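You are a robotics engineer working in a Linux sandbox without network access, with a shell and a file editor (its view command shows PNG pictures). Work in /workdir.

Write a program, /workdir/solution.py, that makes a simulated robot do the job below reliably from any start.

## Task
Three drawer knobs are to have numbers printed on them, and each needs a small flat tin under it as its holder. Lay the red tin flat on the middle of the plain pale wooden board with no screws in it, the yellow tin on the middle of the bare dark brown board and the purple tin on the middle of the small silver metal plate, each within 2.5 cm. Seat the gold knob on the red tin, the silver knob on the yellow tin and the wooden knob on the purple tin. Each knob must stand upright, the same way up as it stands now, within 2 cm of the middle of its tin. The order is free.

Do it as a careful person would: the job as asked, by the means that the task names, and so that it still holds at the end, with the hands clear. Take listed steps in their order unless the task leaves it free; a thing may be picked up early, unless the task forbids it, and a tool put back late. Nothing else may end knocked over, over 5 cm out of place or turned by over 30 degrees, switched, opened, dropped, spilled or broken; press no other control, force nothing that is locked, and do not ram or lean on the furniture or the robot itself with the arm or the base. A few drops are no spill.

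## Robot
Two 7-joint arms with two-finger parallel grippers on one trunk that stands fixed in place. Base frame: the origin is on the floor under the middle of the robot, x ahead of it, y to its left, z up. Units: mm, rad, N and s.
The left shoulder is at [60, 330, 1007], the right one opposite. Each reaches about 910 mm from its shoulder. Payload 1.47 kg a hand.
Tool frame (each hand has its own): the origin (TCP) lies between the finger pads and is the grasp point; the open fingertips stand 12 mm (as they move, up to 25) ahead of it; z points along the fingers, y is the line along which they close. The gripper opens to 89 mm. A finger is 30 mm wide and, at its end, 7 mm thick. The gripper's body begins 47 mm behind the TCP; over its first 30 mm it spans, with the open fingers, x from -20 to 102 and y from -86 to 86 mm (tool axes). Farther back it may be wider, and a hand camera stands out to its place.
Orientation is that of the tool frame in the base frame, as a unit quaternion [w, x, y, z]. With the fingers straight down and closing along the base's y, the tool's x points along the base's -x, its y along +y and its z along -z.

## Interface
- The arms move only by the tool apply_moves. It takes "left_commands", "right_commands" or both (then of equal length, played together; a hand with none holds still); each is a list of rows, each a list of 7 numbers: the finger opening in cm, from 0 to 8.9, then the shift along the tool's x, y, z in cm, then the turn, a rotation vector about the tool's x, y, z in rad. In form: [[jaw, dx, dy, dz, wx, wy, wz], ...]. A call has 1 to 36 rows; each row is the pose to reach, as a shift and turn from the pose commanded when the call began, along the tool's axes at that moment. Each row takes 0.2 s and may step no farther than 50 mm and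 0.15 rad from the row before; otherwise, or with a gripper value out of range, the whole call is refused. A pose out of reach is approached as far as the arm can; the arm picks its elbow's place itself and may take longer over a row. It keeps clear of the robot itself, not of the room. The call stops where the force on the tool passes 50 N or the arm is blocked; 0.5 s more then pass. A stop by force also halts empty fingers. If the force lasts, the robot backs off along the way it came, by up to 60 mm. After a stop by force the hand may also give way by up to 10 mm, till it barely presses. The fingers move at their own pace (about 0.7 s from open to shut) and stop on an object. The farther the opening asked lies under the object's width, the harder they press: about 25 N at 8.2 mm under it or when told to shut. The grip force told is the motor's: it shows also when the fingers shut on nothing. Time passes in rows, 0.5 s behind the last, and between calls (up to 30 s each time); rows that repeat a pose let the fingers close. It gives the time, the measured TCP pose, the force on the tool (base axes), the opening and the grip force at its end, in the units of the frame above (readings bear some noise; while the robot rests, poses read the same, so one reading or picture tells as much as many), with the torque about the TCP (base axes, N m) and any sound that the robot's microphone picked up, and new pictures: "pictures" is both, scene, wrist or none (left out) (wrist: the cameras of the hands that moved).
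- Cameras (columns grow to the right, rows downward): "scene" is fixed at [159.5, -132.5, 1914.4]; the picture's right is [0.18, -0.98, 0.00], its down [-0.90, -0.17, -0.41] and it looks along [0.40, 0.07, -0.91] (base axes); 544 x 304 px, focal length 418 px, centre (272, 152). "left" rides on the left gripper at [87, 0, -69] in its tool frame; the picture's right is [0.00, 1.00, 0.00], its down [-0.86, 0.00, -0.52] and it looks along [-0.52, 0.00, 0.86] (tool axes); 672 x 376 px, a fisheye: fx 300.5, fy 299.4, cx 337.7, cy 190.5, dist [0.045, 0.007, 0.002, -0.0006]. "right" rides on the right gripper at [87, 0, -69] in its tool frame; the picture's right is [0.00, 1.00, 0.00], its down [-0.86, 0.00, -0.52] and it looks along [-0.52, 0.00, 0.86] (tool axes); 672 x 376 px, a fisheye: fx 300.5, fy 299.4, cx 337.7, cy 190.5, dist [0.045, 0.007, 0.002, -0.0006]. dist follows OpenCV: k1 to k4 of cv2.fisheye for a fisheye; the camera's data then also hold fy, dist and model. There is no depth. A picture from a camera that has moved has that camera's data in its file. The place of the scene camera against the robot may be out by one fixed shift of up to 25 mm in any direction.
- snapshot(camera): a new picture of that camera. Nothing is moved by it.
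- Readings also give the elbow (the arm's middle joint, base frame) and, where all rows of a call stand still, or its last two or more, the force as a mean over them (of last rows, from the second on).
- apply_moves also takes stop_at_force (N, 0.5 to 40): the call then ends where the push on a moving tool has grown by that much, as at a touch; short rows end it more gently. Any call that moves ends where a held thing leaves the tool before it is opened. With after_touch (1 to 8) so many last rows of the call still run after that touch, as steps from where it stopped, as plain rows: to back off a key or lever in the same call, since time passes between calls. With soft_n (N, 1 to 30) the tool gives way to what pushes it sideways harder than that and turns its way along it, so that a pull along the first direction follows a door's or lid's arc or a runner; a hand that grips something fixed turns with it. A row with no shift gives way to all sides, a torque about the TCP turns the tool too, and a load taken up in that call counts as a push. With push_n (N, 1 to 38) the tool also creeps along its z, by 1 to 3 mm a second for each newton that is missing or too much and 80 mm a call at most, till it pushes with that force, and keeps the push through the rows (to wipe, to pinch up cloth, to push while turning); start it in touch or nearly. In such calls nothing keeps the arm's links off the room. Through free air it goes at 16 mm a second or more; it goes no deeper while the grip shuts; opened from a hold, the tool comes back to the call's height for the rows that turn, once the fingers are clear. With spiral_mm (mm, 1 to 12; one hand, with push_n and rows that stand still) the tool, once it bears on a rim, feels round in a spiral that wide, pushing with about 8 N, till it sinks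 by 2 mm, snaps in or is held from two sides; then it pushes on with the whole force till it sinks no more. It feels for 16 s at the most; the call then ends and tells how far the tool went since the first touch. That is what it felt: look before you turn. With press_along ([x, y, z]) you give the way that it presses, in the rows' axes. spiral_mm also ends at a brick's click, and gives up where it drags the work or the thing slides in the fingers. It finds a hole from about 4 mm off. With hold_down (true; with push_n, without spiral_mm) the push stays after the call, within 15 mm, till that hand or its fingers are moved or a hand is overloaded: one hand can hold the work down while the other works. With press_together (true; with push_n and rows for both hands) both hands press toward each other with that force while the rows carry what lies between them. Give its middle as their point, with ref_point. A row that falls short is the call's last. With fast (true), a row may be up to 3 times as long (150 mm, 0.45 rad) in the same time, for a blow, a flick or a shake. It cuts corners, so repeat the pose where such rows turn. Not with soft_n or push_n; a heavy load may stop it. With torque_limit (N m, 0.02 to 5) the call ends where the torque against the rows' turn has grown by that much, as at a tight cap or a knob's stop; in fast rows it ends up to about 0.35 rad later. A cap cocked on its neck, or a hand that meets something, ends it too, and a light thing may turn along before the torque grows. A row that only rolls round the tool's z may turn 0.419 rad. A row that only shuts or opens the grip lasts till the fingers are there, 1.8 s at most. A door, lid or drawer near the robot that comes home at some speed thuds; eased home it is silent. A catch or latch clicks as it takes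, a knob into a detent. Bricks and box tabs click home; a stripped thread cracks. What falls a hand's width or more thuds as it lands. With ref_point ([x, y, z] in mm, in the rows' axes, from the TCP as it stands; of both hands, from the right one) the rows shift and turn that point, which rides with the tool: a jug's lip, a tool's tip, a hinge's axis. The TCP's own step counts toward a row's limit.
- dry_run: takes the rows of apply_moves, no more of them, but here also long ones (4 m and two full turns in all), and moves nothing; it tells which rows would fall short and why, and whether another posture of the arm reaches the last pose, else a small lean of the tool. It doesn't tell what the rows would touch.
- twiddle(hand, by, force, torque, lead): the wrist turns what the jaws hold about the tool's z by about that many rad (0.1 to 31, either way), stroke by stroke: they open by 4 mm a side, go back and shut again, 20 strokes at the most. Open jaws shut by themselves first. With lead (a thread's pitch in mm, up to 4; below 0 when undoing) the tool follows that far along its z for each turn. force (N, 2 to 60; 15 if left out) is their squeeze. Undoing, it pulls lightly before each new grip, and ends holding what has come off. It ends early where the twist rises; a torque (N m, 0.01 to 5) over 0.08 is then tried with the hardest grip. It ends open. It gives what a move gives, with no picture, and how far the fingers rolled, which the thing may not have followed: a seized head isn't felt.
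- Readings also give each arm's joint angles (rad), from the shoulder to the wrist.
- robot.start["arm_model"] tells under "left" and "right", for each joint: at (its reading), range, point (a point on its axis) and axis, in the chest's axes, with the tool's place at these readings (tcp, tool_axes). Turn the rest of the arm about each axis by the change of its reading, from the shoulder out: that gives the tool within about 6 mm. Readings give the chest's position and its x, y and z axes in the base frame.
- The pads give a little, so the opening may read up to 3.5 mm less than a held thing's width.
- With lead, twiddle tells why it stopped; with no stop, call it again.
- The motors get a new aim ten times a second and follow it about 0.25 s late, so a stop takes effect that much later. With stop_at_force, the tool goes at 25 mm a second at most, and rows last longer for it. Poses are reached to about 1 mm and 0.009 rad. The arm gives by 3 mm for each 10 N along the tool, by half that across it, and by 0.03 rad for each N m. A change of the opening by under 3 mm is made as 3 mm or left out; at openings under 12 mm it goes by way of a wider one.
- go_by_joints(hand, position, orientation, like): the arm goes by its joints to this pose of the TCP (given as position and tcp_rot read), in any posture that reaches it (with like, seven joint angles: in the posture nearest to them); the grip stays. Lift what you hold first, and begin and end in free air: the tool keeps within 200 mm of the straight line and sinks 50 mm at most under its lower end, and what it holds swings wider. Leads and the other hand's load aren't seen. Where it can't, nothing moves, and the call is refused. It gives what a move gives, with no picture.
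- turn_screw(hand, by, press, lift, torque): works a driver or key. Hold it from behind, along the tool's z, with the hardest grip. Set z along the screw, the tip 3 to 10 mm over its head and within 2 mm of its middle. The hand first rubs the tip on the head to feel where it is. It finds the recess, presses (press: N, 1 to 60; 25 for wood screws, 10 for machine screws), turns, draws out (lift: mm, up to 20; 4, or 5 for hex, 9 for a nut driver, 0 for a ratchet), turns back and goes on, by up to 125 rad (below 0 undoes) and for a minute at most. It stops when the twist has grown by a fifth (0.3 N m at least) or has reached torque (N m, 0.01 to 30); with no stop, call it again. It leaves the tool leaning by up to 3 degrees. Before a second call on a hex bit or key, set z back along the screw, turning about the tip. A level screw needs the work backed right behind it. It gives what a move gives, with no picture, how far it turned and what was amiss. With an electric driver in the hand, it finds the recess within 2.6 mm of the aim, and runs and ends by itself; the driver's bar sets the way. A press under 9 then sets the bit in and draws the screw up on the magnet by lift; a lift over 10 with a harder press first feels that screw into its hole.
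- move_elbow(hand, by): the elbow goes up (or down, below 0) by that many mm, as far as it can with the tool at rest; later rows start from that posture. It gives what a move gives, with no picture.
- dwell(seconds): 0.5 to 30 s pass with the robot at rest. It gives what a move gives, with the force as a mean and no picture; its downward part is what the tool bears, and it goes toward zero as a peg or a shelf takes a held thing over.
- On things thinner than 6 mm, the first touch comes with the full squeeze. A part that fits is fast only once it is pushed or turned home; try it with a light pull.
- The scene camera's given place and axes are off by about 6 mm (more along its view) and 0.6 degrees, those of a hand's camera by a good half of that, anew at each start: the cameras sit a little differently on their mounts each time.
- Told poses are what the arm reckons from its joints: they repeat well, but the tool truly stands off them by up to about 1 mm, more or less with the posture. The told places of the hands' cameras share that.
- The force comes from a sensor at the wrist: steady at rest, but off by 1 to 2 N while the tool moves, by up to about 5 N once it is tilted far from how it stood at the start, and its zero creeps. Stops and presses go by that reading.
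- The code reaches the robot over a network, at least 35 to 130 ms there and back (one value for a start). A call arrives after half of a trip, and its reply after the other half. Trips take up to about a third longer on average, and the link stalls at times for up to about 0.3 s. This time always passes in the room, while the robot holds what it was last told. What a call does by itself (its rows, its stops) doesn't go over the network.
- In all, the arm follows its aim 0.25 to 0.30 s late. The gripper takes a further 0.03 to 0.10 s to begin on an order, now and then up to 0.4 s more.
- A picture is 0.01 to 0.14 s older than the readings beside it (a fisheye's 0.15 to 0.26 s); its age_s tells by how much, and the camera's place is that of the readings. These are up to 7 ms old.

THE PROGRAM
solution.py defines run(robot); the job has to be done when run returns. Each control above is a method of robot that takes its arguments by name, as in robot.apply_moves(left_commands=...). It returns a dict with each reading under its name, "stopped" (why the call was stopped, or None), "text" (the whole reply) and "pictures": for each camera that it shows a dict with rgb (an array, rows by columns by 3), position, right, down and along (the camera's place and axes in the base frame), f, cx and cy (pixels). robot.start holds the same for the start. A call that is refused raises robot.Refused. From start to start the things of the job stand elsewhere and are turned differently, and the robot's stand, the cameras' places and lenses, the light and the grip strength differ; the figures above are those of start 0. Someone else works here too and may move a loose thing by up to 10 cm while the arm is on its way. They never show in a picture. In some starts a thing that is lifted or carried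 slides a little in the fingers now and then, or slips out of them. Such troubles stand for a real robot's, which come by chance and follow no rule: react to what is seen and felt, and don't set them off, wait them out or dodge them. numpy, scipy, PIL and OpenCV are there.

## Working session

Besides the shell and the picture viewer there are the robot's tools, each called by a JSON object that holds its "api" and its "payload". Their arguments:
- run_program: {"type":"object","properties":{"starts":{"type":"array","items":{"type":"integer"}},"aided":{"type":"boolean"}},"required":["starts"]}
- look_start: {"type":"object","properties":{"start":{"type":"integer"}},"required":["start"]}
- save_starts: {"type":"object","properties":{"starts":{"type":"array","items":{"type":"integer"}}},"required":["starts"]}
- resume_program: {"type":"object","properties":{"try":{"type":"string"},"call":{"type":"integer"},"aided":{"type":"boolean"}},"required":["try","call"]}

Start 0 reads:
time: 0.0
left_position: [338.9, 196.8, 1179.7]
left_tcp_rot: [0.0, 0.0, 1.0, 0.0]
left_wrist_force: [0.0, 0.0, 0.0]
left_moment: [0.0, 0.0, 0.0]
left_opening: 88.9
left_gripper_force: 0.0
left_joint angles: [1.096, -0.555, -0.403, 1.876, -0.213, 1.778, -2.438]
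left_elbow: [27.0, 440.0, 1282.2]
right_position: [351.6, -172.9, 1100.6]
right_tcp_rot: [-0.001, -0.001, 1.0, 0.002]
right_wrist_force: [0.0, 0.0, 0.0]
right_moment: [0.0, 0.0, 0.0]
right_opening: 88.9
right_gripper_force: 0.0
right_joint angles: [1.178, -0.576, -0.483, 2.11, -0.253, 1.553, -2.375]
right_elbow: [36.0, -451.0, 1278.1]
chest position: [0.1, -0.0, 1007.1]
chest axes: [[1.0, 0.0, 0.0], [0.0, 1.0, 0.0], [0.0, 0.0, 1.0]]
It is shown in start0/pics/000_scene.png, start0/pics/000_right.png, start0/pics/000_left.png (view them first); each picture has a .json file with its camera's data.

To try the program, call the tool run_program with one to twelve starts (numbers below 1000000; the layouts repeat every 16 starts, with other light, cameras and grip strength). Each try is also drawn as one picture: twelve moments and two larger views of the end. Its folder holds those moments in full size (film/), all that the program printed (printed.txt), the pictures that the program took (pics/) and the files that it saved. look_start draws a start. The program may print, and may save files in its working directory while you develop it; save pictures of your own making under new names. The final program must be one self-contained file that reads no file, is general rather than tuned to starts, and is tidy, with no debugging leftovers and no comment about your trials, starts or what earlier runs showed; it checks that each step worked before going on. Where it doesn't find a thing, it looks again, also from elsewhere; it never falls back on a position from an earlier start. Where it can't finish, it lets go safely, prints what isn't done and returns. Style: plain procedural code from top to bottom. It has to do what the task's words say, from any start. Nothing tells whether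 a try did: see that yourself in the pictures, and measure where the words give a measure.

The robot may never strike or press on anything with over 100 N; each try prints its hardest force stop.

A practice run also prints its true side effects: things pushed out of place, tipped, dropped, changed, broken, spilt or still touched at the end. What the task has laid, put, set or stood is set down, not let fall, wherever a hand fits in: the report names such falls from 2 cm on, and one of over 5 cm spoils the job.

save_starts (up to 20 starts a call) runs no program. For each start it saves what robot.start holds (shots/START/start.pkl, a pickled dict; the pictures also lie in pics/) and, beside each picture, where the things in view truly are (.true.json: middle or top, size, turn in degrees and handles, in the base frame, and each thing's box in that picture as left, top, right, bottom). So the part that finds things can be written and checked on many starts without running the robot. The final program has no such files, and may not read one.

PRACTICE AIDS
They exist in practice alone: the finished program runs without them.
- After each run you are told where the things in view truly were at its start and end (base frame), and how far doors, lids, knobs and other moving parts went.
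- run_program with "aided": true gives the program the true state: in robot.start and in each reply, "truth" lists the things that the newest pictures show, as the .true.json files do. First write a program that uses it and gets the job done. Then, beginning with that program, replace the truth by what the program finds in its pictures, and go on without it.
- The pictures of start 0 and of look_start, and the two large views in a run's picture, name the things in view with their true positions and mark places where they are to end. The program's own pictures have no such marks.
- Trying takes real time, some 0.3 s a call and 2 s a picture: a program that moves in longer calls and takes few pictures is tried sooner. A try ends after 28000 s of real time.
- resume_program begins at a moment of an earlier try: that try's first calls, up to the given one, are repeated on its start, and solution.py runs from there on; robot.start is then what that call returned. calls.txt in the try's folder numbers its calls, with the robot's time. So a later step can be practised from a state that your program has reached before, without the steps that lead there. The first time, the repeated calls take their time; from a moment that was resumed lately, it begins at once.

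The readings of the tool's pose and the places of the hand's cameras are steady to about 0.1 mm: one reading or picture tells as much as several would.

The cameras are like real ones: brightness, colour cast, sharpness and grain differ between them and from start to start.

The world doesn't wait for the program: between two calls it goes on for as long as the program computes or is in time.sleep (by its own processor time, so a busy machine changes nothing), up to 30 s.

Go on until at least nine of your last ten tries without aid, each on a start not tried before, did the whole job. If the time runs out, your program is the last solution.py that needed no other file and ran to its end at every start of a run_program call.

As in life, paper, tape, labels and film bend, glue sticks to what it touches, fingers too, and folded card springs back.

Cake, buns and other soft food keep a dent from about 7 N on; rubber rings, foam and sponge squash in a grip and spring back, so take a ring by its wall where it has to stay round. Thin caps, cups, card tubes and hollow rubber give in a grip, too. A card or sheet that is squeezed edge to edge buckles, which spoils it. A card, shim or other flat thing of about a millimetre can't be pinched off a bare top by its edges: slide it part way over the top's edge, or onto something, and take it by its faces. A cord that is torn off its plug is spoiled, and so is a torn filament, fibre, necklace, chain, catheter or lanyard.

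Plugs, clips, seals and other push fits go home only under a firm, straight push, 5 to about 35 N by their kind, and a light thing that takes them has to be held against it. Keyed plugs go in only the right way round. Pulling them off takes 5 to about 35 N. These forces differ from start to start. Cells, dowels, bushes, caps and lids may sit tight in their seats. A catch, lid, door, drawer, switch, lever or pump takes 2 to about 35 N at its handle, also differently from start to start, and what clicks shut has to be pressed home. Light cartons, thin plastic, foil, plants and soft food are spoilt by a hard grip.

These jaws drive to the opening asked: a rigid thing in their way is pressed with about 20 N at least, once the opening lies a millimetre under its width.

```bash
cd /workdir; ls -laR . | head -50; cat start0/pics/*.json; nproc; python3 -c "import cv2, scipy, numpy; print(cv2.__version__, scipy.__version__, numpy.__version__)"
```

```text
.:
total 16
drwxr-xr-x  4 agent agent 4096 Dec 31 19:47 .
drwxr-xr-x 22 root  root  4096 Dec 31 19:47 ..
drwxr-xr-x  2 agent agent 4096 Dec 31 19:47 pics
drwxr-xr-x  3 agent agent 4096 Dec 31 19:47 start0

./pics:
total 8
drwxr-xr-x 2 agent agent 4096 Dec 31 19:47 .
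drwxr-xr-x 4 agent agent 4096 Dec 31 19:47 ..

./start0:
total 12
drwxr-xr-x 3 agent agent 4096 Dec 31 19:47 .
drwxr-xr-x 4 agent agent 4096 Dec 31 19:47 ..
drwxr-xr-x 2 agent agent 4096 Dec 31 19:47 pics

./start0/pics:
total 960
drwxr-xr-x 2 agent agent   4096 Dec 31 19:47 .
drwxr-xr-x 3 agent agent   4096 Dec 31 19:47 ..
-rw-r--r-- 1 agent agent    268 Jan  1  1970 000_left.json
-rw-r--r-- 1 agent agent 326319 Jan  1  1970 000_left.png
-rw-r--r-- 1 agent agent    268 Jan  1  1970 000_right.json
-rw-r--r-- 1 agent agent 358098 Jan  1  1970 000_right.png
-rw-r--r-- 1 agent agent    197 Jan  1  1970 000_scene.json
-rw-r--r-- 1 agent agent 273658 Jan  1  1970 000_scene.png
{"position": [251.2, 197.2, 1248.3], "right": [0.0008, 1.0, -0.0004], "down": [0.8559, -0.0005, 0.5172], "along": [0.5172, -0.0008, -0.8559], "f": 300.5, "cx": 337.7, "cy": 190.5, "fy": 299.4, "dist": [0.045, 0.007, 0.002, -0.0006], "model": "fisheye", "age_s": 0.199}{"position": [265.4, -173.1, 1170.4], "right": [-0.0002, 1.0, 0.0026], "down": [0.8564, -0.0011, 0.5162], "along": [0.5162, 0.0023, -0.8564], "f": 300.5, "cx": 337.7, "cy": 190.5, "fy": 299.4, "dist": [0.045, 0.007, 0.002, -0.0006], "model": "fisheye", "age_s": 0.182}{"position": [159.5, -132.5, 1914.4], "right": [0.1813, -0.9834, 0.0], "down": [-0.8991, -0.1658, -0.4052], "along": [0.3984, 0.0735, -0.9142], "f": 417.6, "cx": 272.0, "cy": 152.0, "age_s": 0.092}2
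4.12.0 1.16.1 2.3.5
```

View /workdir/start0/pics/000_scene.png

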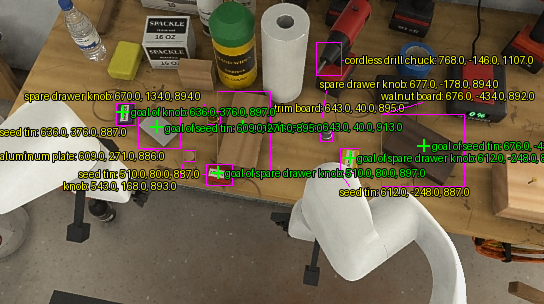

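View /workdir/start0/pics/000_right.png

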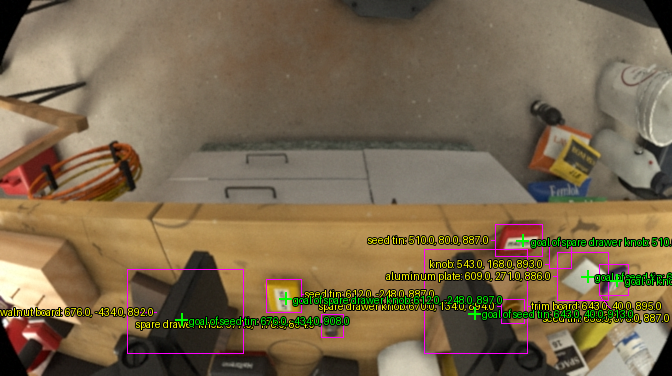

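View /workdir/start0/pics/000_left.png

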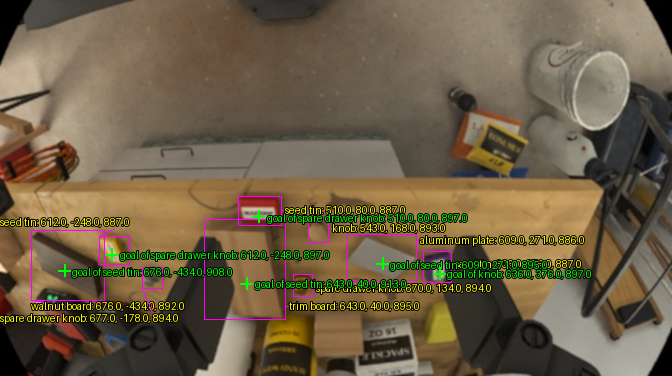

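{"api": "save_starts", "payload": {"starts": [0,1,2,3,4,5,6,7,8,9,10,11,12,13,14,15]}}

```text
shots/0: start.pkl, pics/000_scene.true.json, pics/000_right.true.json, pics/000_left.true.json
shots/1: start.pkl, pics/000_scene.true.json, pics/000_right.true.json, pics/000_left.true.json
shots/2: start.pkl, pics/000_scene.true.json, pics/000_right.true.json, pics/000_left.true.json
shots/3: start.pkl, pics/000_scene.true.json, pics/000_right.true.json, pics/000_left.true.json
shots/4: start.pkl, pics/000_scene.true.json, pics/000_right.true.json, pics/000_left.true.json
shots/5: start.pkl, pics/000_scene.true.json, pics/000_right.true.json, pics/000_left.true.json
shots/6: start.pkl, pics/000_scene.true.json, pics/000_right.true.json, pics/000_left.true.json
shots/7: start.pkl, pics/000_scene.true.json, pics/000_right.true.json, pics/000_left.true.json
shots/8: start.pkl, pics/000_scene.true.json, pics/000_right.true.json, pics/000_left.true.json
shots/9: start.pkl, pics/000_scene.true.json, pics/000_right.true.json, pics/000_left.true.json
shots/10: start.pkl, pics/000_scene.true.json, pics/000_right.true.json, pics/000_left.true.json
shots/11: start.pkl, pics/000_scene.true.json, pics/000_right.true.json, pics/000_left.true.json
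shots/12: start.pkl, pics/000_scene.true.json, pics/000_right.true.json, pics/000_left.true.json
shots/13: start.pkl, pics/000_scene.true.json, pics/000_right.true.json, pics/000_left.true.json
shots/14: start.pkl, pics/000_scene.true.json, pics/000_right.true.json, pics/000_left.true.json
shots/15: start.pkl, pics/000_scene.true.json, pics/000_right.true.json, pics/000_left.true.json
```

```bash
cd /workdir; ls -R shots/0; cat shots/0/pics/000_scene.true.json; python3 -c "
import pickle
d=pickle.load(open('shots/0/start.pkl','rb'))
for k,v in d.items():
    if k=='pictures':
        for c,p in v.items():
            print(c,{a:(b.shape if a=='rgb' else b) for a,b in p.items()})
    else: print(k,repr(v))
"
```

```text
shots/0:
pics
start.pkl

shots/0/pics:
000_left.json
000_left.png
000_left.true.json
000_right.json
000_right.png
000_right.true.json
000_scene.json
000_scene.png
000_scene.true.json
{"time_s": 0.0, "things": [{"name": "seed tin", "centre": [510.0, 80.0, 887.0], "size": [46.0, 62.0, 14.0], "yaw": 0.0, "tilt": 0, "foot_top_z": [880.0, 894.0], "box": [206, 164, 232, 185]}, {"name": "trim board", "centre": [643.0, 40.0, 895.0], "size": [220.0, 100.0, 30.0], "yaw": 0.0, "tilt": 0, "foot_top_z": [880.0, 910.0], "box": [217, 91, 270, 173]}, {"name": "spare drawer knob", "centre": [670.0, 134.0, 894.0], "size": [33.0, 33.0, 29.0], "yaw": -10.0, "tilt": 0, "foot_top_z": [880.0, 909.0], "box": [207, 111, 220, 124]}, {"name": "seed tin", "centre": [612.0, -248.0, 887.0], "size": [46.0, 62.0, 14.0], "yaw": 89.0, "tilt": 0, "foot_top_z": [880.0, 894.0], "box": [340, 148, 359, 173]}, {"name": "walnut board", "centre": [676.0, -434.0, 892.0], "size": [180.0, 120.0, 25.0], "yaw": -114.0, "tilt": 0, "foot_top_z": [880.0, 905.0], "box": [381, 114, 464, 186]}, {"name": "spare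 drawer knob", "centre": [677.0, -178.0, 894.0], "size": [33.0, 33.0, 29.0], "yaw": -53.0, "tilt": 0, "foot_top_z": [880.0, 909.0], "box": [320, 127, 332, 141]}, {"name": "seed tin", "centre": [636.0, 376.0, 887.0], "size": [46.0, 62.0, 14.0], "yaw": 104.0, "tilt": 0, "foot_top_z": [880.0, 894.0], "box": [116, 103, 135, 125]}, {"name": "aluminum plate", "centre": [609.0, 271.0, 886.0], "size": [100.0, 60.0, 12.0], "yaw": 61.0, "tilt": 0, "foot_top_z": [880.0, 892.0], "box": [138, 111, 180, 148]}, {"name": "knob", "centre": [543.0, 168.0, 893.0], "size": [29.0, 30.0, 26.0], "yaw": 99.0, "tilt": 0, "foot_top_z": [880.0, 906.0], "box": [183, 150, 195, 161]}, {"name": "cordless drill chuck", "centre": [768.0, -146.0, 1107.0], "moves": "turns", "axis": [-0.94, 0.34, 0.0], "pivot": [775.0, -149.0, 1107.0], "now": 0.0, "shut_open": [0.0, 360.0], "box": [316, 42, 341, 75]}]}stopped None
text 'time: 0.0\nleft_position: [338.9, 196.8, 1179.7]\nleft_tcp_rot: [0.0, 0.0, 1.0, 0.0]\nleft_wrist_force: [0.0, 0.0, 0.0]\nleft_moment: [0.0, 0.0, 0.0]\nleft_opening: 88.9\nleft_gripper_force: 0.0\nleft_joint angles: [1.096, -0.555, -0.403, 1.876, -0.213, 1.778, -2.438]\nleft_elbow: [27.0, 440.0, 1282.2]\nright_position: [351.6, -172.9, 1100.6]\nright_tcp_rot: [-0.001, -0.001, 1.0, 0.002]\nright_wrist_force: [0.0, 0.0, 0.0]\nright_moment: [0.0, 0.0, 0.0]\nright_opening: 88.9\nright_gripper_force: 0.0\nright_joint angles: [1.178, -0.576, -0.483, 2.11, -0.253, 1.553, -2.375]\nright_elbow: [36.0, -451.0, 1278.1]\nchest position: [0.1, -0.0, 1007.1]\nchest axes: [[1.0, 0.0, 0.0], [0.0, 1.0, 0.0], [0.0, 0.0, 1.0]]'
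time 0.0
left_position [338.9, 196.8, 1179.7]
left_tcp_rot [0.0, 0.0, 1.0, 0.0]
left_wrist_force [0.0, 0.0, 0.0]
left_moment [0.0, 0.0, 0.0]
left_opening 88.9
left_gripper_force 0.0
left_joint angles [1.096, -0.555, -0.403, 1.876, -0.213, 1.778, -2.438]
left_elbow [27.0, 440.0, 1282.2]
right_position [351.6, -172.9, 1100.6]
right_tcp_rot [-0.001, -0.001, 1.0, 0.002]
right_wrist_force [0.0, 0.0, 0.0]
right_moment [0.0, 0.0, 0.0]
right_opening 88.9
right_gripper_force 0.0
right_joint angles [1.178, -0.576, -0.483, 2.11, -0.253, 1.553, -2.375]
right_elbow [36.0, -451.0, 1278.1]
chest position [0.1, -0.0, 1007.1]
chest axes [[1.0, 0.0, 0.0], [0.0, 1.0, 0.0], [0.0, 0.0, 1.0]]
scene {'position': array([ 159.5, -132.5, 1914.4]), 'right': array([ 0.1813, -0.9834,  0.    ]), 'down': array([-0.8991, -0.1658, -0.4052]), 'along': array([ 0.3984,  0.0735, -0.9142]), 'f': 417.6, 'cx': 272.0, 'cy': 152.0, 'age_s': 0.092, 'rgb': (304, 544, 3)}
right {'position': array([ 265.4, -173.1, 1170.4]), 'right': array([-2.0e-04,  1.0e+00,  2.6e-03]), 'down': array([ 0.8564, -0.0011,  0.5162]), 'along': array([ 0.5162,  0.0023, -0.8564]), 'f': 300.5, 'cx': 337.7, 'cy': 190.5, 'fy': 299.4, 'dist': array([ 0.045 ,  0.007 ,  0.002 , -0.0006]), 'model': 'fisheye', 'age_s': 0.182, 'rgb': (376, 672, 3)}
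left {'position': array([ 251.2,  197.2, 1248.3]), 'right': array([ 8.e-04,  1.e+00, -4.e-04]), 'down': array([ 8.559e-01, -5.000e-04,  5.172e-01]), 'along': array([ 5.172e-01, -8.000e-04, -8.559e-01]), 'f': 300.5, 'cx': 337.7, 'cy': 190.5, 'fy': 299.4, 'dist': array([ 0.045 ,  0.007 ,  0.002 , -0.0006]), 'model': 'fisheye', 'age_s': 0.199, 'rgb': (376, 672, 3)}
arm_model {'left': {'at': [1.09624, -0.55414, -0.40335, 1.87553, -0.21276, 1.77884, -2.43753], 'range': [[-3.05433, 3.05433], [-2.02458, 2.05949], [-3.05433, 3.05433], [-0.05236, 3.15905], [-3.05433, 3.05433], [-1.65806, 3.10669], [-3.05433, 3.05433]], 'point': [[60.0, 330.0, 0.0], [60.0, 330.0, 0.0], [-10.4, 467.2, 249.1], [26.6, 440.1, 274.6], [280.8, 245.8, 419.4], [280.8, 245.8, 419.4], [338.8, 196.7, 322.4]], 'axis': [[0.0, 0.0, -1.0], [0.8895, 0.4569, 0.0], [0.2404, -0.4681, -0.8503], [0.6657, 0.7171, -0.2066], [-0.7461, 0.633, -0.2066], [0.647, 0.7625, 0.0], [0.0, 0.0, 1.0]], 'slides': [False, False, False, False, False, False, False], 'tcp': [338.8, 196.7, 172.6], 'tool_axes': [[-1.0, -0.0004, 0.0], [-0.0004, 1.0, 0.0], [0.0, 0.0, -1.0]]}, 'right': {'at': [1.1774, -0.57683, -0.48328, 2.11063, -0.25342, 1.55317, -2.37522], 'range': [[-3.05433, 3.05433], [-2.02458, 2.05949], [-3.05433, 3.05433], [-0.05236, 3.15905], [-3.05433, 3.05433], [-1.65806, 3.10669], [-3.05433, 3.05433]], 'point': [[60.0, -330.0, 0.0], [60.0, -330.0, 0.0], [-1.2, -477.6, 245.6], [36.2, -450.9, 271.0], [297.2, -226.5, 340.2], [297.2, -226.5, 340.2], [351.8, -173.4, 243.3]], 'axis': [[0.0, 0.0, 1.0], [-0.9236, 0.3833, 0.0], [-0.209, -0.5037, 0.8382], [-0.6686, 0.6991, 0.2534], [0.7196, 0.6942, -0.0166], [-0.6942, 0.7198, 0.0029], [-0.0012, 0.0028, -1.0]], 'slides': [False, False, False, False, False, False, False], 'tcp': [351.6, -173.0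, 93.5], 'tool_axes': [[-1.0, -0.001, 0.0012], [-0.001, 1.0, 0.0028], [-0.0012, 0.0028, -1.0]]}}
```

```bash
cd /workdir; mkdir -p v; cat > mont.py <<'E'
import cv2,numpy as np,pickle
for g in range(4):
    ims=[]
    for s in range(4*g,4*g+4):
        d=pickle.load(open(f'shots/{s}/start.pkl','rb'))
        im=cv2.resize(d['pictures']['scene']['rgb'][:,:,::-1],None,fx=1.8,fy=1.8,interpolation=cv2.INTER_CUBIC)
        cv2.putText(im,str(s),(5,25),0,1,(0,0,255),2)
        ims.append(im)
    cv2.imwrite(f'v/scene{g}.png',np.vstack([np.hstack(ims[:2]),np.hstack(ims[2:])]))
E
python3 mont.py; python3 - <<'E'
import json,pickle
for s in range(16):
    d=pickle.load(open(f'/workdir/shots/{s}/start.pkl','rb'))
    print(s,d['left_position'],d['right_position'],d['pictures']['scene']['position'],d['pictures']['scene']['along'],d['pictures']['scene']['f'],d['chest position'])
    T={}
    for c in ['scene','left','right']:
        for t in json.load(open(f'/workdir/shots/{s}/pics/000_{c}.true.json'))['things']:
            T.setdefault((t['name'],tuple(t['centre'])),[t,''])[1]+=c[0]
    for k,(t,c) in T.items():
        print('    ',t['name'],t['centre'],t.get('size'),t.get('yaw'),t.get('foot_top_z'),c)
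E
```

```text
0 [338.9, 196.8, 1179.7] [351.6, -172.9, 1100.6] [ 159.5 -132.5 1914.4] [ 0.3984  0.0735 -0.9142] 417.6 [0.1, -0.0, 1007.1]
     seed tin [510.0, 80.0, 887.0] [46.0, 62.0, 14.0] 0.0 [880.0, 894.0] slr
     trim board [643.0, 40.0, 895.0] [220.0, 100.0, 30.0] 0.0 [880.0, 910.0] slr
     spare drawer knob [670.0, 134.0, 894.0] [33.0, 33.0, 29.0] -10.0 [880.0, 909.0] slr
     seed tin [612.0, -248.0, 887.0] [46.0, 62.0, 14.0] 89.0 [880.0, 894.0] slr
     walnut board [676.0, -434.0, 892.0] [180.0, 120.0, 25.0] -114.0 [880.0, 905.0] slr
     spare drawer knob [677.0, -178.0, 894.0] [33.0, 33.0, 29.0] -53.0 [880.0, 909.0] slr
     seed tin [636.0, 376.0, 887.0] [46.0, 62.0, 14.0] 104.0 [880.0, 894.0] slr
     aluminum plate [609.0, 271.0, 886.0] [100.0, 60.0, 12.0] 61.0 [880.0, 892.0] slr
     knob [543.0, 168.0, 893.0] [29.0, 30.0, 26.0] 99.0 [880.0, 906.0] slr
     cordless drill chuck [768.0, -146.0, 1107.0] None None None slr
1 [363.6, 144.9, 1172.9] [320.4, -226.1, 1168.8] [ 385.4 -146.8 1938.8] [ 0.152   0.0881 -0.9844] 417.6 [-0.0, -0.0, 1007.0]
     seed tin [535.0, -63.0, 887.0] [46.0, 62.0, 14.0] -98.0 [880.0, 894.0] slr
     trim board [652.0, 46.0, 895.0] [220.0, 100.0, 30.0] 89.0 [880.0, 910.0] slr
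     spare drawer knob [543.0, -185.0, 894.0] [33.0, 33.0, 29.0] 131.0 [880.0, 909.0] slr
     seed tin [533.0, -445.0, 887.0] [46.0, 62.0, 14.0] 36.0 [880.0, 894.0] slr
     walnut board [655.0, -299.0, 892.0] [180.0, 120.0, 25.0] -87.0 [880.0, 905.0] slr
     spare drawer knob [509.0, -287.0, 894.0] [33.0, 33.0, 29.0] -54.0 [880.0, 909.0] slr
     seed tin [600.0, 216.0, 887.0] [46.0, 62.0, 14.0] -24.0 [880.0, 894.0] slr
     aluminum plate [583.0, 352.0, 886.0] [100.0, 60.0, 12.0] 171.0 [880.0, 892.0] slr
     knob [507.0, 67.0, 893.0] [29.0, 30.0, 26.0] -161.0 [880.0, 906.0] slr
2 [353.7, 167.8, 1129.7] [345.5, -183.2, 1112.1] [ 588.   137.3 1823.3] [-0.1805 -0.1684 -0.969 ] 351.7 [-0.1, -0.0, 1007.0]
     seed tin [468.0, 104.0, 887.0] [46.0, 62.0, 14.0] 141.0 [880.0, 894.0] slr
     trim board [593.0, -10.0, 895.0] [220.0, 100.0, 30.0] 0.0 [880.0, 910.0] slr
     spare drawer knob [480.0, -90.0, 894.0] [33.0, 33.0, 29.0] 0.0 [880.0, 909.0] slr
     seed tin [458.0, -302.0, 887.0] [46.0, 62.0, 14.0] 152.0 [880.0, 894.0] slr
     walnut board [605.0, -281.0, 892.0] [180.0, 120.0, 25.0] -58.0 [880.0, 905.0] slr
     spare drawer knob [544.0, -120.0, 894.0] [33.0, 33.0, 29.0] 21.0 [880.0, 909.0] slr
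     seed tin [522.0, 275.0, 887.0] [46.0, 62.0, 14.0] 91.0 [880.0, 894.0] slr
     aluminum plate [600.0, 170.0, 886.0] [100.0, 60.0, 12.0] 0.0 [880.0, 892.0] slr
     knob [643.0, 102.0, 893.0] [29.0, 30.0, 26.0] 165.0 [880.0, 906.0] slr
     cordless drill chuck [718.0, -196.0, 1107.0] None None None slr
     wood block [725.0, 150.0, 925.0] [90.0, 40.0, 90.0] -85.0 [880.0, 970.0] slr
     paper towel roll [760.0, -85.0, 1015.0] [112.0, 112.0, 270.0] 0.0 [880.0, 1150.0] slr
     wipes tub cap [780.0, 50.0, 1103.0] [112.0, 112.0, 65.0] -80.0 [1070.0, 1135.0] slr
3 [369.6, 130.2, 1125.4] [351.7, -172.5, 1104.7] [ 504.9   40.8 1907.5] [ 0.0104 -0.0469 -0.9988] 292.4 [-0.0, 0.1, 1007.0]
     seed tin [460.0, 30.0, 887.0] [46.0, 62.0, 14.0] 0.0 [880.0, 894.0] slr
     trim board [593.0, -10.0, 895.0] [220.0, 100.0, 30.0] 0.0 [880.0, 910.0] slr
     spare drawer knob [549.0, -112.0, 894.0] [33.0, 33.0, 29.0] -38.0 [880.0, 909.0] slr
     seed tin [460.0, -298.0, 887.0] [46.0, 62.0, 14.0] -147.0 [880.0, 894.0] slr
     walnut board [600.0, -294.0, 892.0] [180.0, 120.0, 25.0] 88.0 [880.0, 905.0] slr
     spare drawer knob [616.0, -148.0, 894.0] [33.0, 33.0, 29.0] 19.0 [880.0, 909.0] slr
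     seed tin [636.0, 295.0, 887.0] [46.0, 62.0, 14.0] 41.0 [880.0, 894.0] slr
     aluminum plate [601.0, 145.0, 886.0] [100.0, 60.0, 12.0] -73.0 [880.0, 892.0] slr
     knob [480.0, 194.0, 893.0] [29.0, 30.0, 26.0] 15.0 [880.0, 906.0] slr
     cordless drill chuck [718.0, -196.0, 1107.0] None None None slr
     wood block [725.0, 150.0, 925.0] [90.0, 40.0, 90.0] -85.0 [880.0, 970.0] slr
     wipes tub cap [780.0, 50.0, 1103.0] [112.0, 112.0, 65.0] -80.0 [1070.0, 1135.0] slr
     paper towel roll [760.0, -85.0, 1015.0] [112.0, 112.0, 270.0] 0.0 [880.0, 1150.0] slr
     wipes tub [780.0, 50.0, 975.0] [108.0, 108.0, 190.0] -80.0 [880.0, 1070.0] slr
4 [457.4, 659.0, 1086.9] [354.8, -165.7, 1183.2] [ 708.3  363.1 1991.4] [-0.1675 -0.3015 -0.9386] 361.0 [0.0, -0.1, 1007.0]
     seed tin [590.0, 78.0, 887.0] [46.0, 62.0, 14.0] -92.0 [880.0, 894.0] slr
     trim board [643.0, -10.0, 895.0] [220.0, 100.0, 30.0] 0.0 [880.0, 910.0] slr
     spare drawer knob [628.0, -141.0, 894.0] [33.0, 33.0, 29.0] 37.0 [880.0, 909.0] slr
     seed tin [519.0, -439.0, 887.0] [46.0, 62.0, 14.0] -176.0 [880.0, 894.0] slr
     walnut board [676.0, -282.0, 892.0] [180.0, 120.0, 25.0] 91.0 [880.0, 905.0] slr
     spare drawer knob [532.0, -226.0, 894.0] [33.0, 33.0, 29.0] -129.0 [880.0, 909.0] slr
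     seed tin [649.0, 326.0, 887.0] [46.0, 62.0, 14.0] 2.0 [880.0, 894.0] slr
     aluminum plate [530.0, 240.0, 886.0] [100.0, 60.0, 12.0] -13.0 [880.0, 892.0] slr
     knob [503.0, 151.0, 893.0] [29.0, 30.0, 26.0] 36.0 [880.0, 906.0] slr
     lawn mower safety bail [590.0, 821.0, 968.0] None None None slr
     lid [820.0, 480.0, 1090.0] [32.0, 32.0, 13.0] -90.0 [1083.0, 1096.0] slr
     cordless drill chuck [768.0, -196.0, 1107.0] None None None slr
     water bottle [820.0, 480.0, 986.0] [64.0, 64.0, 213.0] -90.0 [880.0, 1093.0] slr
5 [363.1, 146.4, 1109.6] [358.7, -157.0, 1166.9] [ 718.6 -146.4 1936. ] [-0.261   0.1195 -0.9579] 365.2 [0.1, 0.1, 1006.9]
     seed tin [465.0, 105.0, 887.0] [46.0, 62.0, 14.0] 76.0 [880.0, 894.0] slr
     trim board [593.0, -10.0, 895.0] [220.0, 100.0, 30.0] 0.0 [880.0, 910.0] slr
     spare drawer knob [611.0, -101.0, 894.0] [33.0, 33.0, 29.0] 114.0 [880.0, 909.0] slr
     seed tin [484.0, -413.0, 887.0] [46.0, 62.0, 14.0] -75.0 [880.0, 894.0] slr
     walnut board [606.0, -429.0, 892.0] [180.0, 120.0, 25.0] -82.0 [880.0, 905.0] slr
     spare drawer knob [451.0, -189.0, 894.0] [33.0, 33.0, 29.0] -122.0 [880.0, 909.0] slr
     seed tin [669.0, 283.0, 887.0] [46.0, 62.0, 14.0] -15.0 [880.0, 894.0] slr
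     aluminum plate [600.0, 170.0, 886.0] [100.0, 60.0, 12.0] 0.0 [880.0, 892.0] slr
     knob [576.0, 105.0, 893.0] [29.0, 30.0, 26.0] 0.0 [880.0, 906.0] slr
     cordless drill chuck [718.0, -196.0, 1107.0] None None None slr
     wood block [725.0, 150.0, 925.0] [90.0, 40.0, 90.0] -85.0 [880.0, 970.0] slr
     wipes tub cap [780.0, 50.0, 1103.0] [112.0, 112.0, 65.0] -80.0 [1070.0, 1135.0] slr
     paper towel roll [760.0, -85.0, 1015.0] [112.0, 112.0, 270.0] 0.0 [880.0, 1150.0] slr
     wipes tub [780.0, 50.0, 975.0] [108.0, 108.0, 190.0] -80.0 [880.0, 1070.0] slr
6 [362.0, 147.7, 1142.9] [338.6, -196.6, 1119.2] [ 342.5  170.6 1972.7] [ 0.2279 -0.1528 -0.9616] 335.4 [0.2, 0.1, 1007.0]
     seed tin [510.0, 30.0, 887.0] [46.0, 62.0, 14.0] 0.0 [880.0, 894.0] slr
     trim board [643.0, -10.0, 895.0] [220.0, 100.0, 30.0] 0.0 [880.0, 910.0] slr
     spare drawer knob [529.0, -116.0, 894.0] [33.0, 33.0, 29.0] 58.0 [880.0, 909.0] slr
     seed tin [512.0, -293.0, 887.0] [46.0, 62.0, 14.0] 87.0 [880.0, 894.0] slr
     walnut board [633.0, -421.0, 892.0] [180.0, 120.0, 25.0] 22.0 [880.0, 905.0] slr
     spare drawer knob [646.0, -167.0, 894.0] [33.0, 33.0, 29.0] 1.0 [880.0, 909.0] slr
     seed tin [691.0, 430.0, 887.0] [46.0, 62.0, 14.0] -80.0 [880.0, 894.0] slr
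     aluminum plate [730.0, 284.0, 886.0] [100.0, 60.0, 12.0] 143.0 [880.0, 892.0] slr
     knob [613.0, 97.0, 893.0] [29.0, 30.0, 26.0] 164.0 [880.0, 906.0] slr
     cordless drill chuck [768.0, -196.0, 1107.0] None None None slr
7 [359.2, 155.9, 1145.4] [335.4, -202.4, 1135.5] [ 326.5    4.8 1905.9] [ 0.1347  0.0407 -0.9901] 378.8 [-0.1, -0.1, 1006.8]
     seed tin [460.0, 30.0, 887.0] [46.0, 62.0, 14.0] 0.0 [880.0, 894.0] slr
     trim board [593.0, -10.0, 895.0] [220.0, 100.0, 30.0] 0.0 [880.0, 910.0] slr
     spare drawer knob [616.0, -119.0, 894.0] [33.0, 33.0, 29.0] 9.0 [880.0, 909.0] slr
     seed tin [600.0, -371.0, 887.0] [46.0, 62.0, 14.0] 138.0 [880.0, 894.0] slr
     walnut board [610.0, -260.0, 892.0] [180.0, 120.0, 25.0] 0.0 [880.0, 905.0] slr
     spare drawer knob [457.0, -326.0, 894.0] [33.0, 33.0, 29.0] 6.0 [880.0, 909.0] slr
     seed tin [602.0, 330.0, 887.0] [46.0, 62.0, 14.0] 105.0 [880.0, 894.0] slr
     aluminum plate [557.0, 177.0, 886.0] [100.0, 60.0, 12.0] 61.0 [880.0, 892.0] slr
     knob [589.0, 90.0, 893.0] [29.0, 30.0, 26.0] -176.0 [880.0, 906.0] slr
     cordless drill chuck [718.0, -196.0, 1107.0] None None None slr
     wood block [725.0, 150.0, 925.0] [90.0, 40.0, 90.0] -85.0 [880.0, 970.0] slr
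     wipes tub cap [780.0, 50.0, 1103.0] [112.0, 112.0, 65.0] -80.0 [1070.0, 1135.0] slr
8 [368.2, 133.8, 1182.9] [372.8, -273.8, 1094.0] [ 723.4  133.5 1877.8] [-0.1514 -0.2216 -0.9633] 298.5 [0.2, 0.2, 1007.0]
     seed tin [560.0, -20.0, 887.0] [46.0, 62.0, 14.0] 0.0 [880.0, 894.0] slr
     trim board [693.0, -60.0, 895.0] [220.0, 100.0, 30.0] 0.0 [880.0, 910.0] slr
     spare drawer knob [667.0, -191.0, 894.0] [33.0, 33.0, 29.0] 121.0 [880.0, 909.0] slr
     seed tin [576.0, -438.0, 887.0] [46.0, 62.0, 14.0] 127.0 [880.0, 894.0] slr
     walnut board [708.0, -421.0, 892.0] [180.0, 120.0, 25.0] -104.0 [880.0, 905.0] slr
     spare drawer knob [722.0, -251.0, 894.0] [33.0, 33.0, 29.0] 163.0 [880.0, 909.0] slr
     seed tin [727.0, 231.0, 887.0] [46.0, 62.0, 14.0] 7.0 [880.0, 894.0] slr
     aluminum plate [613.0, 264.0, 886.0] [100.0, 60.0, 12.0] -114.0 [880.0, 892.0] slr
     knob [644.0, 47.0, 893.0] [29.0, 30.0, 26.0] -153.0 [880.0, 906.0] slr
     cordless drill chuck [818.0, -246.0, 1107.0] None None None slr
9 [363.3, 147.4, 1131.7] [357.7, -158.5, 1194.2] [ 362.  -398.5 1905.2] [ 0.2339  0.3541 -0.9055] 291.4 [0.0, -0.1, 1007.0]
     seed tin [510.0, 80.0, 887.0] [46.0, 62.0, 14.0] 0.0 [880.0, 894.0] slr
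     trim board [643.0, 40.0, 895.0] [220.0, 100.0, 30.0] 0.0 [880.0, 910.0] slr
     spare drawer knob [543.0, -61.0, 894.0] [33.0, 33.0, 29.0] -113.0 [880.0, 909.0] slr
     seed tin [530.0, -270.0, 887.0] [46.0, 62.0, 14.0] 0.0 [880.0, 894.0] slr
     walnut board [698.0, -422.0, 892.0] [180.0, 120.0, 25.0] -83.0 [880.0, 905.0] slr
     spare drawer knob [698.0, -101.0, 894.0] [33.0, 33.0, 29.0] 35.0 [880.0, 909.0] slr
     seed tin [649.0, 377.0, 887.0] [46.0, 62.0, 14.0] -62.0 [880.0, 894.0] slr
     aluminum plate [557.0, 326.0, 886.0] [100.0, 60.0, 12.0] 87.0 [880.0, 892.0] slr
     knob [507.0, 215.0, 893.0] [29.0, 30.0, 26.0] 21.0 [880.0, 906.0] slr
     cordless drill chuck [768.0, -146.0, 1107.0] None None None slr
10 [385.0, 68.6, 1139.6] [313.6, -234.4, 1184.6] [ 648.2  187.3 1865.8] [-0.1487 -0.2373 -0.96  ] 301.7 [0.0, -0.1, 1006.9]
     seed tin [460.0, -20.0, 887.0] [46.0, 62.0, 14.0] 0.0 [880.0, 894.0] slr
     trim board [593.0, -60.0, 895.0] [220.0, 100.0, 30.0] 0.0 [880.0, 910.0] slr
     spare drawer knob [548.0, -172.0, 894.0] [33.0, 33.0, 29.0] -8.0 [880.0, 909.0] slr
     seed tin [502.0, -448.0, 887.0] [46.0, 62.0, 14.0] 164.0 [880.0, 894.0] slr
     walnut board [648.0, -389.0, 892.0] [180.0, 120.0, 25.0] 94.0 [880.0, 905.0] slr
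     spare drawer knob [476.0, -348.0, 894.0] [33.0, 33.0, 29.0] -159.0 [880.0, 909.0] slr
     seed tin [643.0, 259.0, 887.0] [46.0, 62.0, 14.0] -121.0 [880.0, 894.0] slr
     aluminum plate [631.0, 86.0, 886.0] [100.0, 60.0, 12.0] 95.0 [880.0, 892.0] slr
     knob [479.0, 103.0, 893.0] [29.0, 30.0, 26.0] -83.0 [880.0, 906.0] slr
     wood block [725.0, 100.0, 925.0] [90.0, 40.0, 90.0] -85.0 [880.0, 970.0] slr
     wipes tub cap [780.0, 0.0, 1103.0] [112.0, 112.0, 65.0] -80.0 [1070.0, 1135.0] slr
     cordless drill chuck [718.0, -246.0, 1107.0] None None None slr
     wipes tub [780.0, 0.0, 975.0] [108.0, 108.0, 190.0] -80.0 [880.0, 1070.0] slr
     paper towel roll [760.0, -135.0, 1015.0] [112.0, 112.0, 270.0] 0.0 [880.0, 1150.0] slr
11 [395.1, 504.5, 1117.4] [320.2, 14.1, 1173.5] [ 660.8  312.3 2247.9] [-0.1612  0.042  -0.986 ] 417.6 [-0.2, 0.3, 1007.0]
     seed tin [375.0, 346.0, 887.0] [46.0, 62.0, 14.0] 45.0 [880.0, 894.0] slr
     trim board [533.0, 370.0, 895.0] [220.0, 100.0, 30.0] 143.0 [880.0, 910.0] slr
     spare drawer knob [479.0, 242.0, 894.0] [33.0, 33.0, 29.0] 48.0 [880.0, 909.0] slr
     seed tin [653.0, 78.0, 887.0] [46.0, 62.0, 14.0] 172.0 [880.0, 894.0] slr
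     walnut board [744.0, 212.0, 892.0] [180.0, 120.0, 25.0] -47.0 [880.0, 905.0] slr
     spare drawer knob [637.0, 165.0, 894.0] [33.0, 33.0, 29.0] -178.0 [880.0, 909.0] slr
     seed tin [342.0, 668.0, 887.0] [46.0, 62.0, 14.0] -48.0 [880.0, 894.0] slr
     aluminum plate [404.0, 525.0, 886.0] [100.0, 60.0, 12.0] 7.0 [880.0, 892.0] slr
     knob [349.0, 433.0, 893.0] [29.0, 30.0, 26.0] 80.0 [880.0, 906.0] slr
     wipes tub cap [587.0, 587.0, 1103.0] [112.0, 112.0, 65.0] -35.0 [1070.0, 1135.0] slr
     wood block [477.0, 619.0, 925.0] [90.0, 40.0, 90.0] -40.0 [880.0, 970.0] slr
     wipes tub [587.0, 587.0, 975.0] [108.0, 108.0, 190.0] -35.0 [880.0, 1070.0] slr
     paper towel roll [668.0, 477.0, 1015.0] [112.0, 112.0, 270.0] 45.0 [880.0, 1150.0] slr
     spackle box [467.0, 749.0, 935.0] [120.0, 100.0, 110.0] -35.0 [880.0, 990.0] slr
     thinner bottle cap [615.0, 764.0, 1064.0] [31.0, 32.0, 19.0] -45.0 [1054.0, 1073.0] slr
     cordless drill chuck [717.0, 369.0, 1107.0] None None None slr
12 [372.4, 121.9, 1113.9] [330.9, -208.7, 1187.1] [ 565.9  228.8 1888.3] [-0.0901 -0.2101 -0.9735] 312.9 [-0.0, 0.0, 1006.9]
     seed tin [501.0, -15.0, 887.0] [46.0, 62.0, 14.0] 53.0 [880.0, 894.0] slr
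     trim board [617.0, -16.0, 895.0] [220.0, 100.0, 30.0] 86.0 [880.0, 910.0] slr
     spare drawer knob [524.0, -101.0, 894.0] [33.0, 33.0, 29.0] -109.0 [880.0, 909.0] slr
     seed tin [491.0, -396.0, 887.0] [46.0, 62.0, 14.0] -44.0 [880.0, 894.0] slr
     walnut board [610.0, -260.0, 892.0] [180.0, 120.0, 25.0] 0.0 [880.0, 905.0] slr
     spare drawer knob [479.0, -282.0, 894.0] [33.0, 33.0, 29.0] -156.0 [880.0, 909.0] slr
     seed tin [672.0, 296.0, 887.0] [46.0, 62.0, 14.0] -60.0 [880.0, 894.0] slr
     aluminum plate [600.0, 170.0, 886.0] [100.0, 60.0, 12.0] 0.0 [880.0, 892.0] slr
     knob [493.0, 131.0, 893.0] [29.0, 30.0, 26.0] 20.0 [880.0, 906.0] slr
     cordless drill chuck [718.0, -196.0, 1107.0] None None None slr
     wood block [725.0, 150.0, 925.0] [90.0, 40.0, 90.0] -85.0 [880.0, 970.0] slr
     wipes tub cap [780.0, 50.0, 1103.0] [112.0, 112.0, 65.0] -80.0 [1070.0, 1135.0] slr
     wipes tub [780.0, 50.0, 975.0] [108.0, 108.0, 190.0] -80.0 [880.0, 1070.0] slr
13 [379.3, 98.8, 1144.1] [352.0, -171.0, 1155.6] [ 441.4  -98.2 1949.6] [ 0.0703  0.1376 -0.988 ] 269.4 [0.2, 0.2, 1006.9]
     seed tin [517.0, 54.0, 887.0] [46.0, 62.0, 14.0] 123.0 [880.0, 894.0] slr
     trim board [643.0, -60.0, 895.0] [220.0, 100.0, 30.0] 0.0 [880.0, 910.0] slr
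     spare drawer knob [533.0, -152.0, 894.0] [33.0, 33.0, 29.0] 87.0 [880.0, 909.0] slr
     seed tin [563.0, -454.0, 887.0] [46.0, 62.0, 14.0] 104.0 [880.0, 894.0] slr
     walnut board [660.0, -310.0, 892.0] [180.0, 120.0, 25.0] 0.0 [880.0, 905.0] slr
     spare drawer knob [570.0, -210.0, 894.0] [33.0, 33.0, 29.0] 137.0 [880.0, 909.0] slr
     seed tin [575.0, 393.0, 887.0] [46.0, 62.0, 14.0] -16.0 [880.0, 894.0] slr
     aluminum plate [537.0, 235.0, 886.0] [100.0, 60.0, 12.0] -101.0 [880.0, 892.0] slr
     knob [605.0, 54.0, 893.0] [29.0, 30.0, 26.0] 16.0 [880.0, 906.0] slr
     cordless drill chuck [768.0, -246.0, 1107.0] None None None slr
14 [371.0, 124.8, 1100.7] [370.8, -125.4, 1165.2] [ 363.3 -111.7 1877.3] [ 0.204   0.1223 -0.9713] 417.6 [-0.0, -0.1, 1007.3]
     seed tin [510.0, 30.0, 887.0] [46.0, 62.0, 14.0] 0.0 [880.0, 894.0] slr
     trim board [643.0, -10.0, 895.0] [220.0, 100.0, 30.0] 0.0 [880.0, 910.0] slr
     spare drawer knob [581.0, 116.0, 894.0] [33.0, 33.0, 29.0] -67.0 [880.0, 909.0] slr
     seed tin [602.0, -399.0, 887.0] [46.0, 62.0, 14.0] 85.0 [880.0, 894.0] slr
     walnut board [666.0, -273.0, 892.0] [180.0, 120.0, 25.0] -20.0 [880.0, 905.0] slr
     spare drawer knob [530.0, -200.0, 894.0] [33.0, 33.0, 29.0] 0.0 [880.0, 909.0] slr
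     seed tin [572.0, 323.0, 887.0] [46.0, 62.0, 14.0] -73.0 [880.0, 894.0] slr
     aluminum plate [673.0, 195.0, 886.0] [100.0, 60.0, 12.0] 15.0 [880.0, 892.0] slr
     knob [500.0, 169.0, 893.0] [29.0, 30.0, 26.0] 15.0 [880.0, 906.0] slr
     cordless drill chuck [768.0, -196.0, 1107.0] None None None slr
     wood block [775.0, 150.0, 925.0] [90.0, 40.0, 90.0] -85.0 [880.0, 970.0] slr
15 [369.0, 131.2, 1169.8] [341.2, -191.8, 1183.8] [ 482.3  -34.2 1858.9] [ 0.0313 -0.0939 -0.9951] 308.9 [-0.0, -0.1, 1007.0]
     seed tin [495.0, -22.0, 887.0] [46.0, 62.0, 14.0] 135.0 [880.0, 894.0] slr
     trim board [621.0, -97.0, 895.0] [220.0, 100.0, 30.0] -83.0 [880.0, 910.0] slr
     spare drawer knob [509.0, -136.0, 894.0] [33.0, 33.0, 29.0] -153.0 [880.0, 909.0] slr
     seed tin [471.0, -337.0, 887.0] [46.0, 62.0, 14.0] 28.0 [880.0, 894.0] slr
     walnut board [598.0, -365.0, 892.0] [180.0, 120.0, 25.0] 96.0 [880.0, 905.0] slr
     spare drawer knob [446.0, -205.0, 894.0] [33.0, 33.0, 29.0] 89.0 [880.0, 909.0] slr
     seed tin [618.0, 167.0, 887.0] [46.0, 62.0, 14.0] -25.0 [880.0, 894.0] slr
     aluminum plate [496.0, 178.0, 886.0] [100.0, 60.0, 12.0] -107.0 [880.0, 892.0] slr
     knob [509.0, 67.0, 893.0] [29.0, 30.0, 26.0] 155.0 [880.0, 906.0] slr
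     cordless drill chuck [718.0, -246.0, 1107.0] None None None slr
     wood block [725.0, 100.0, 925.0] [90.0, 40.0, 90.0] -85.0 [880.0, 970.0] slr
     wipes tub cap [780.0, 0.0, 1103.0] [112.0, 112.0, 65.0] -80.0 [1070.0, 1135.0] slr
```

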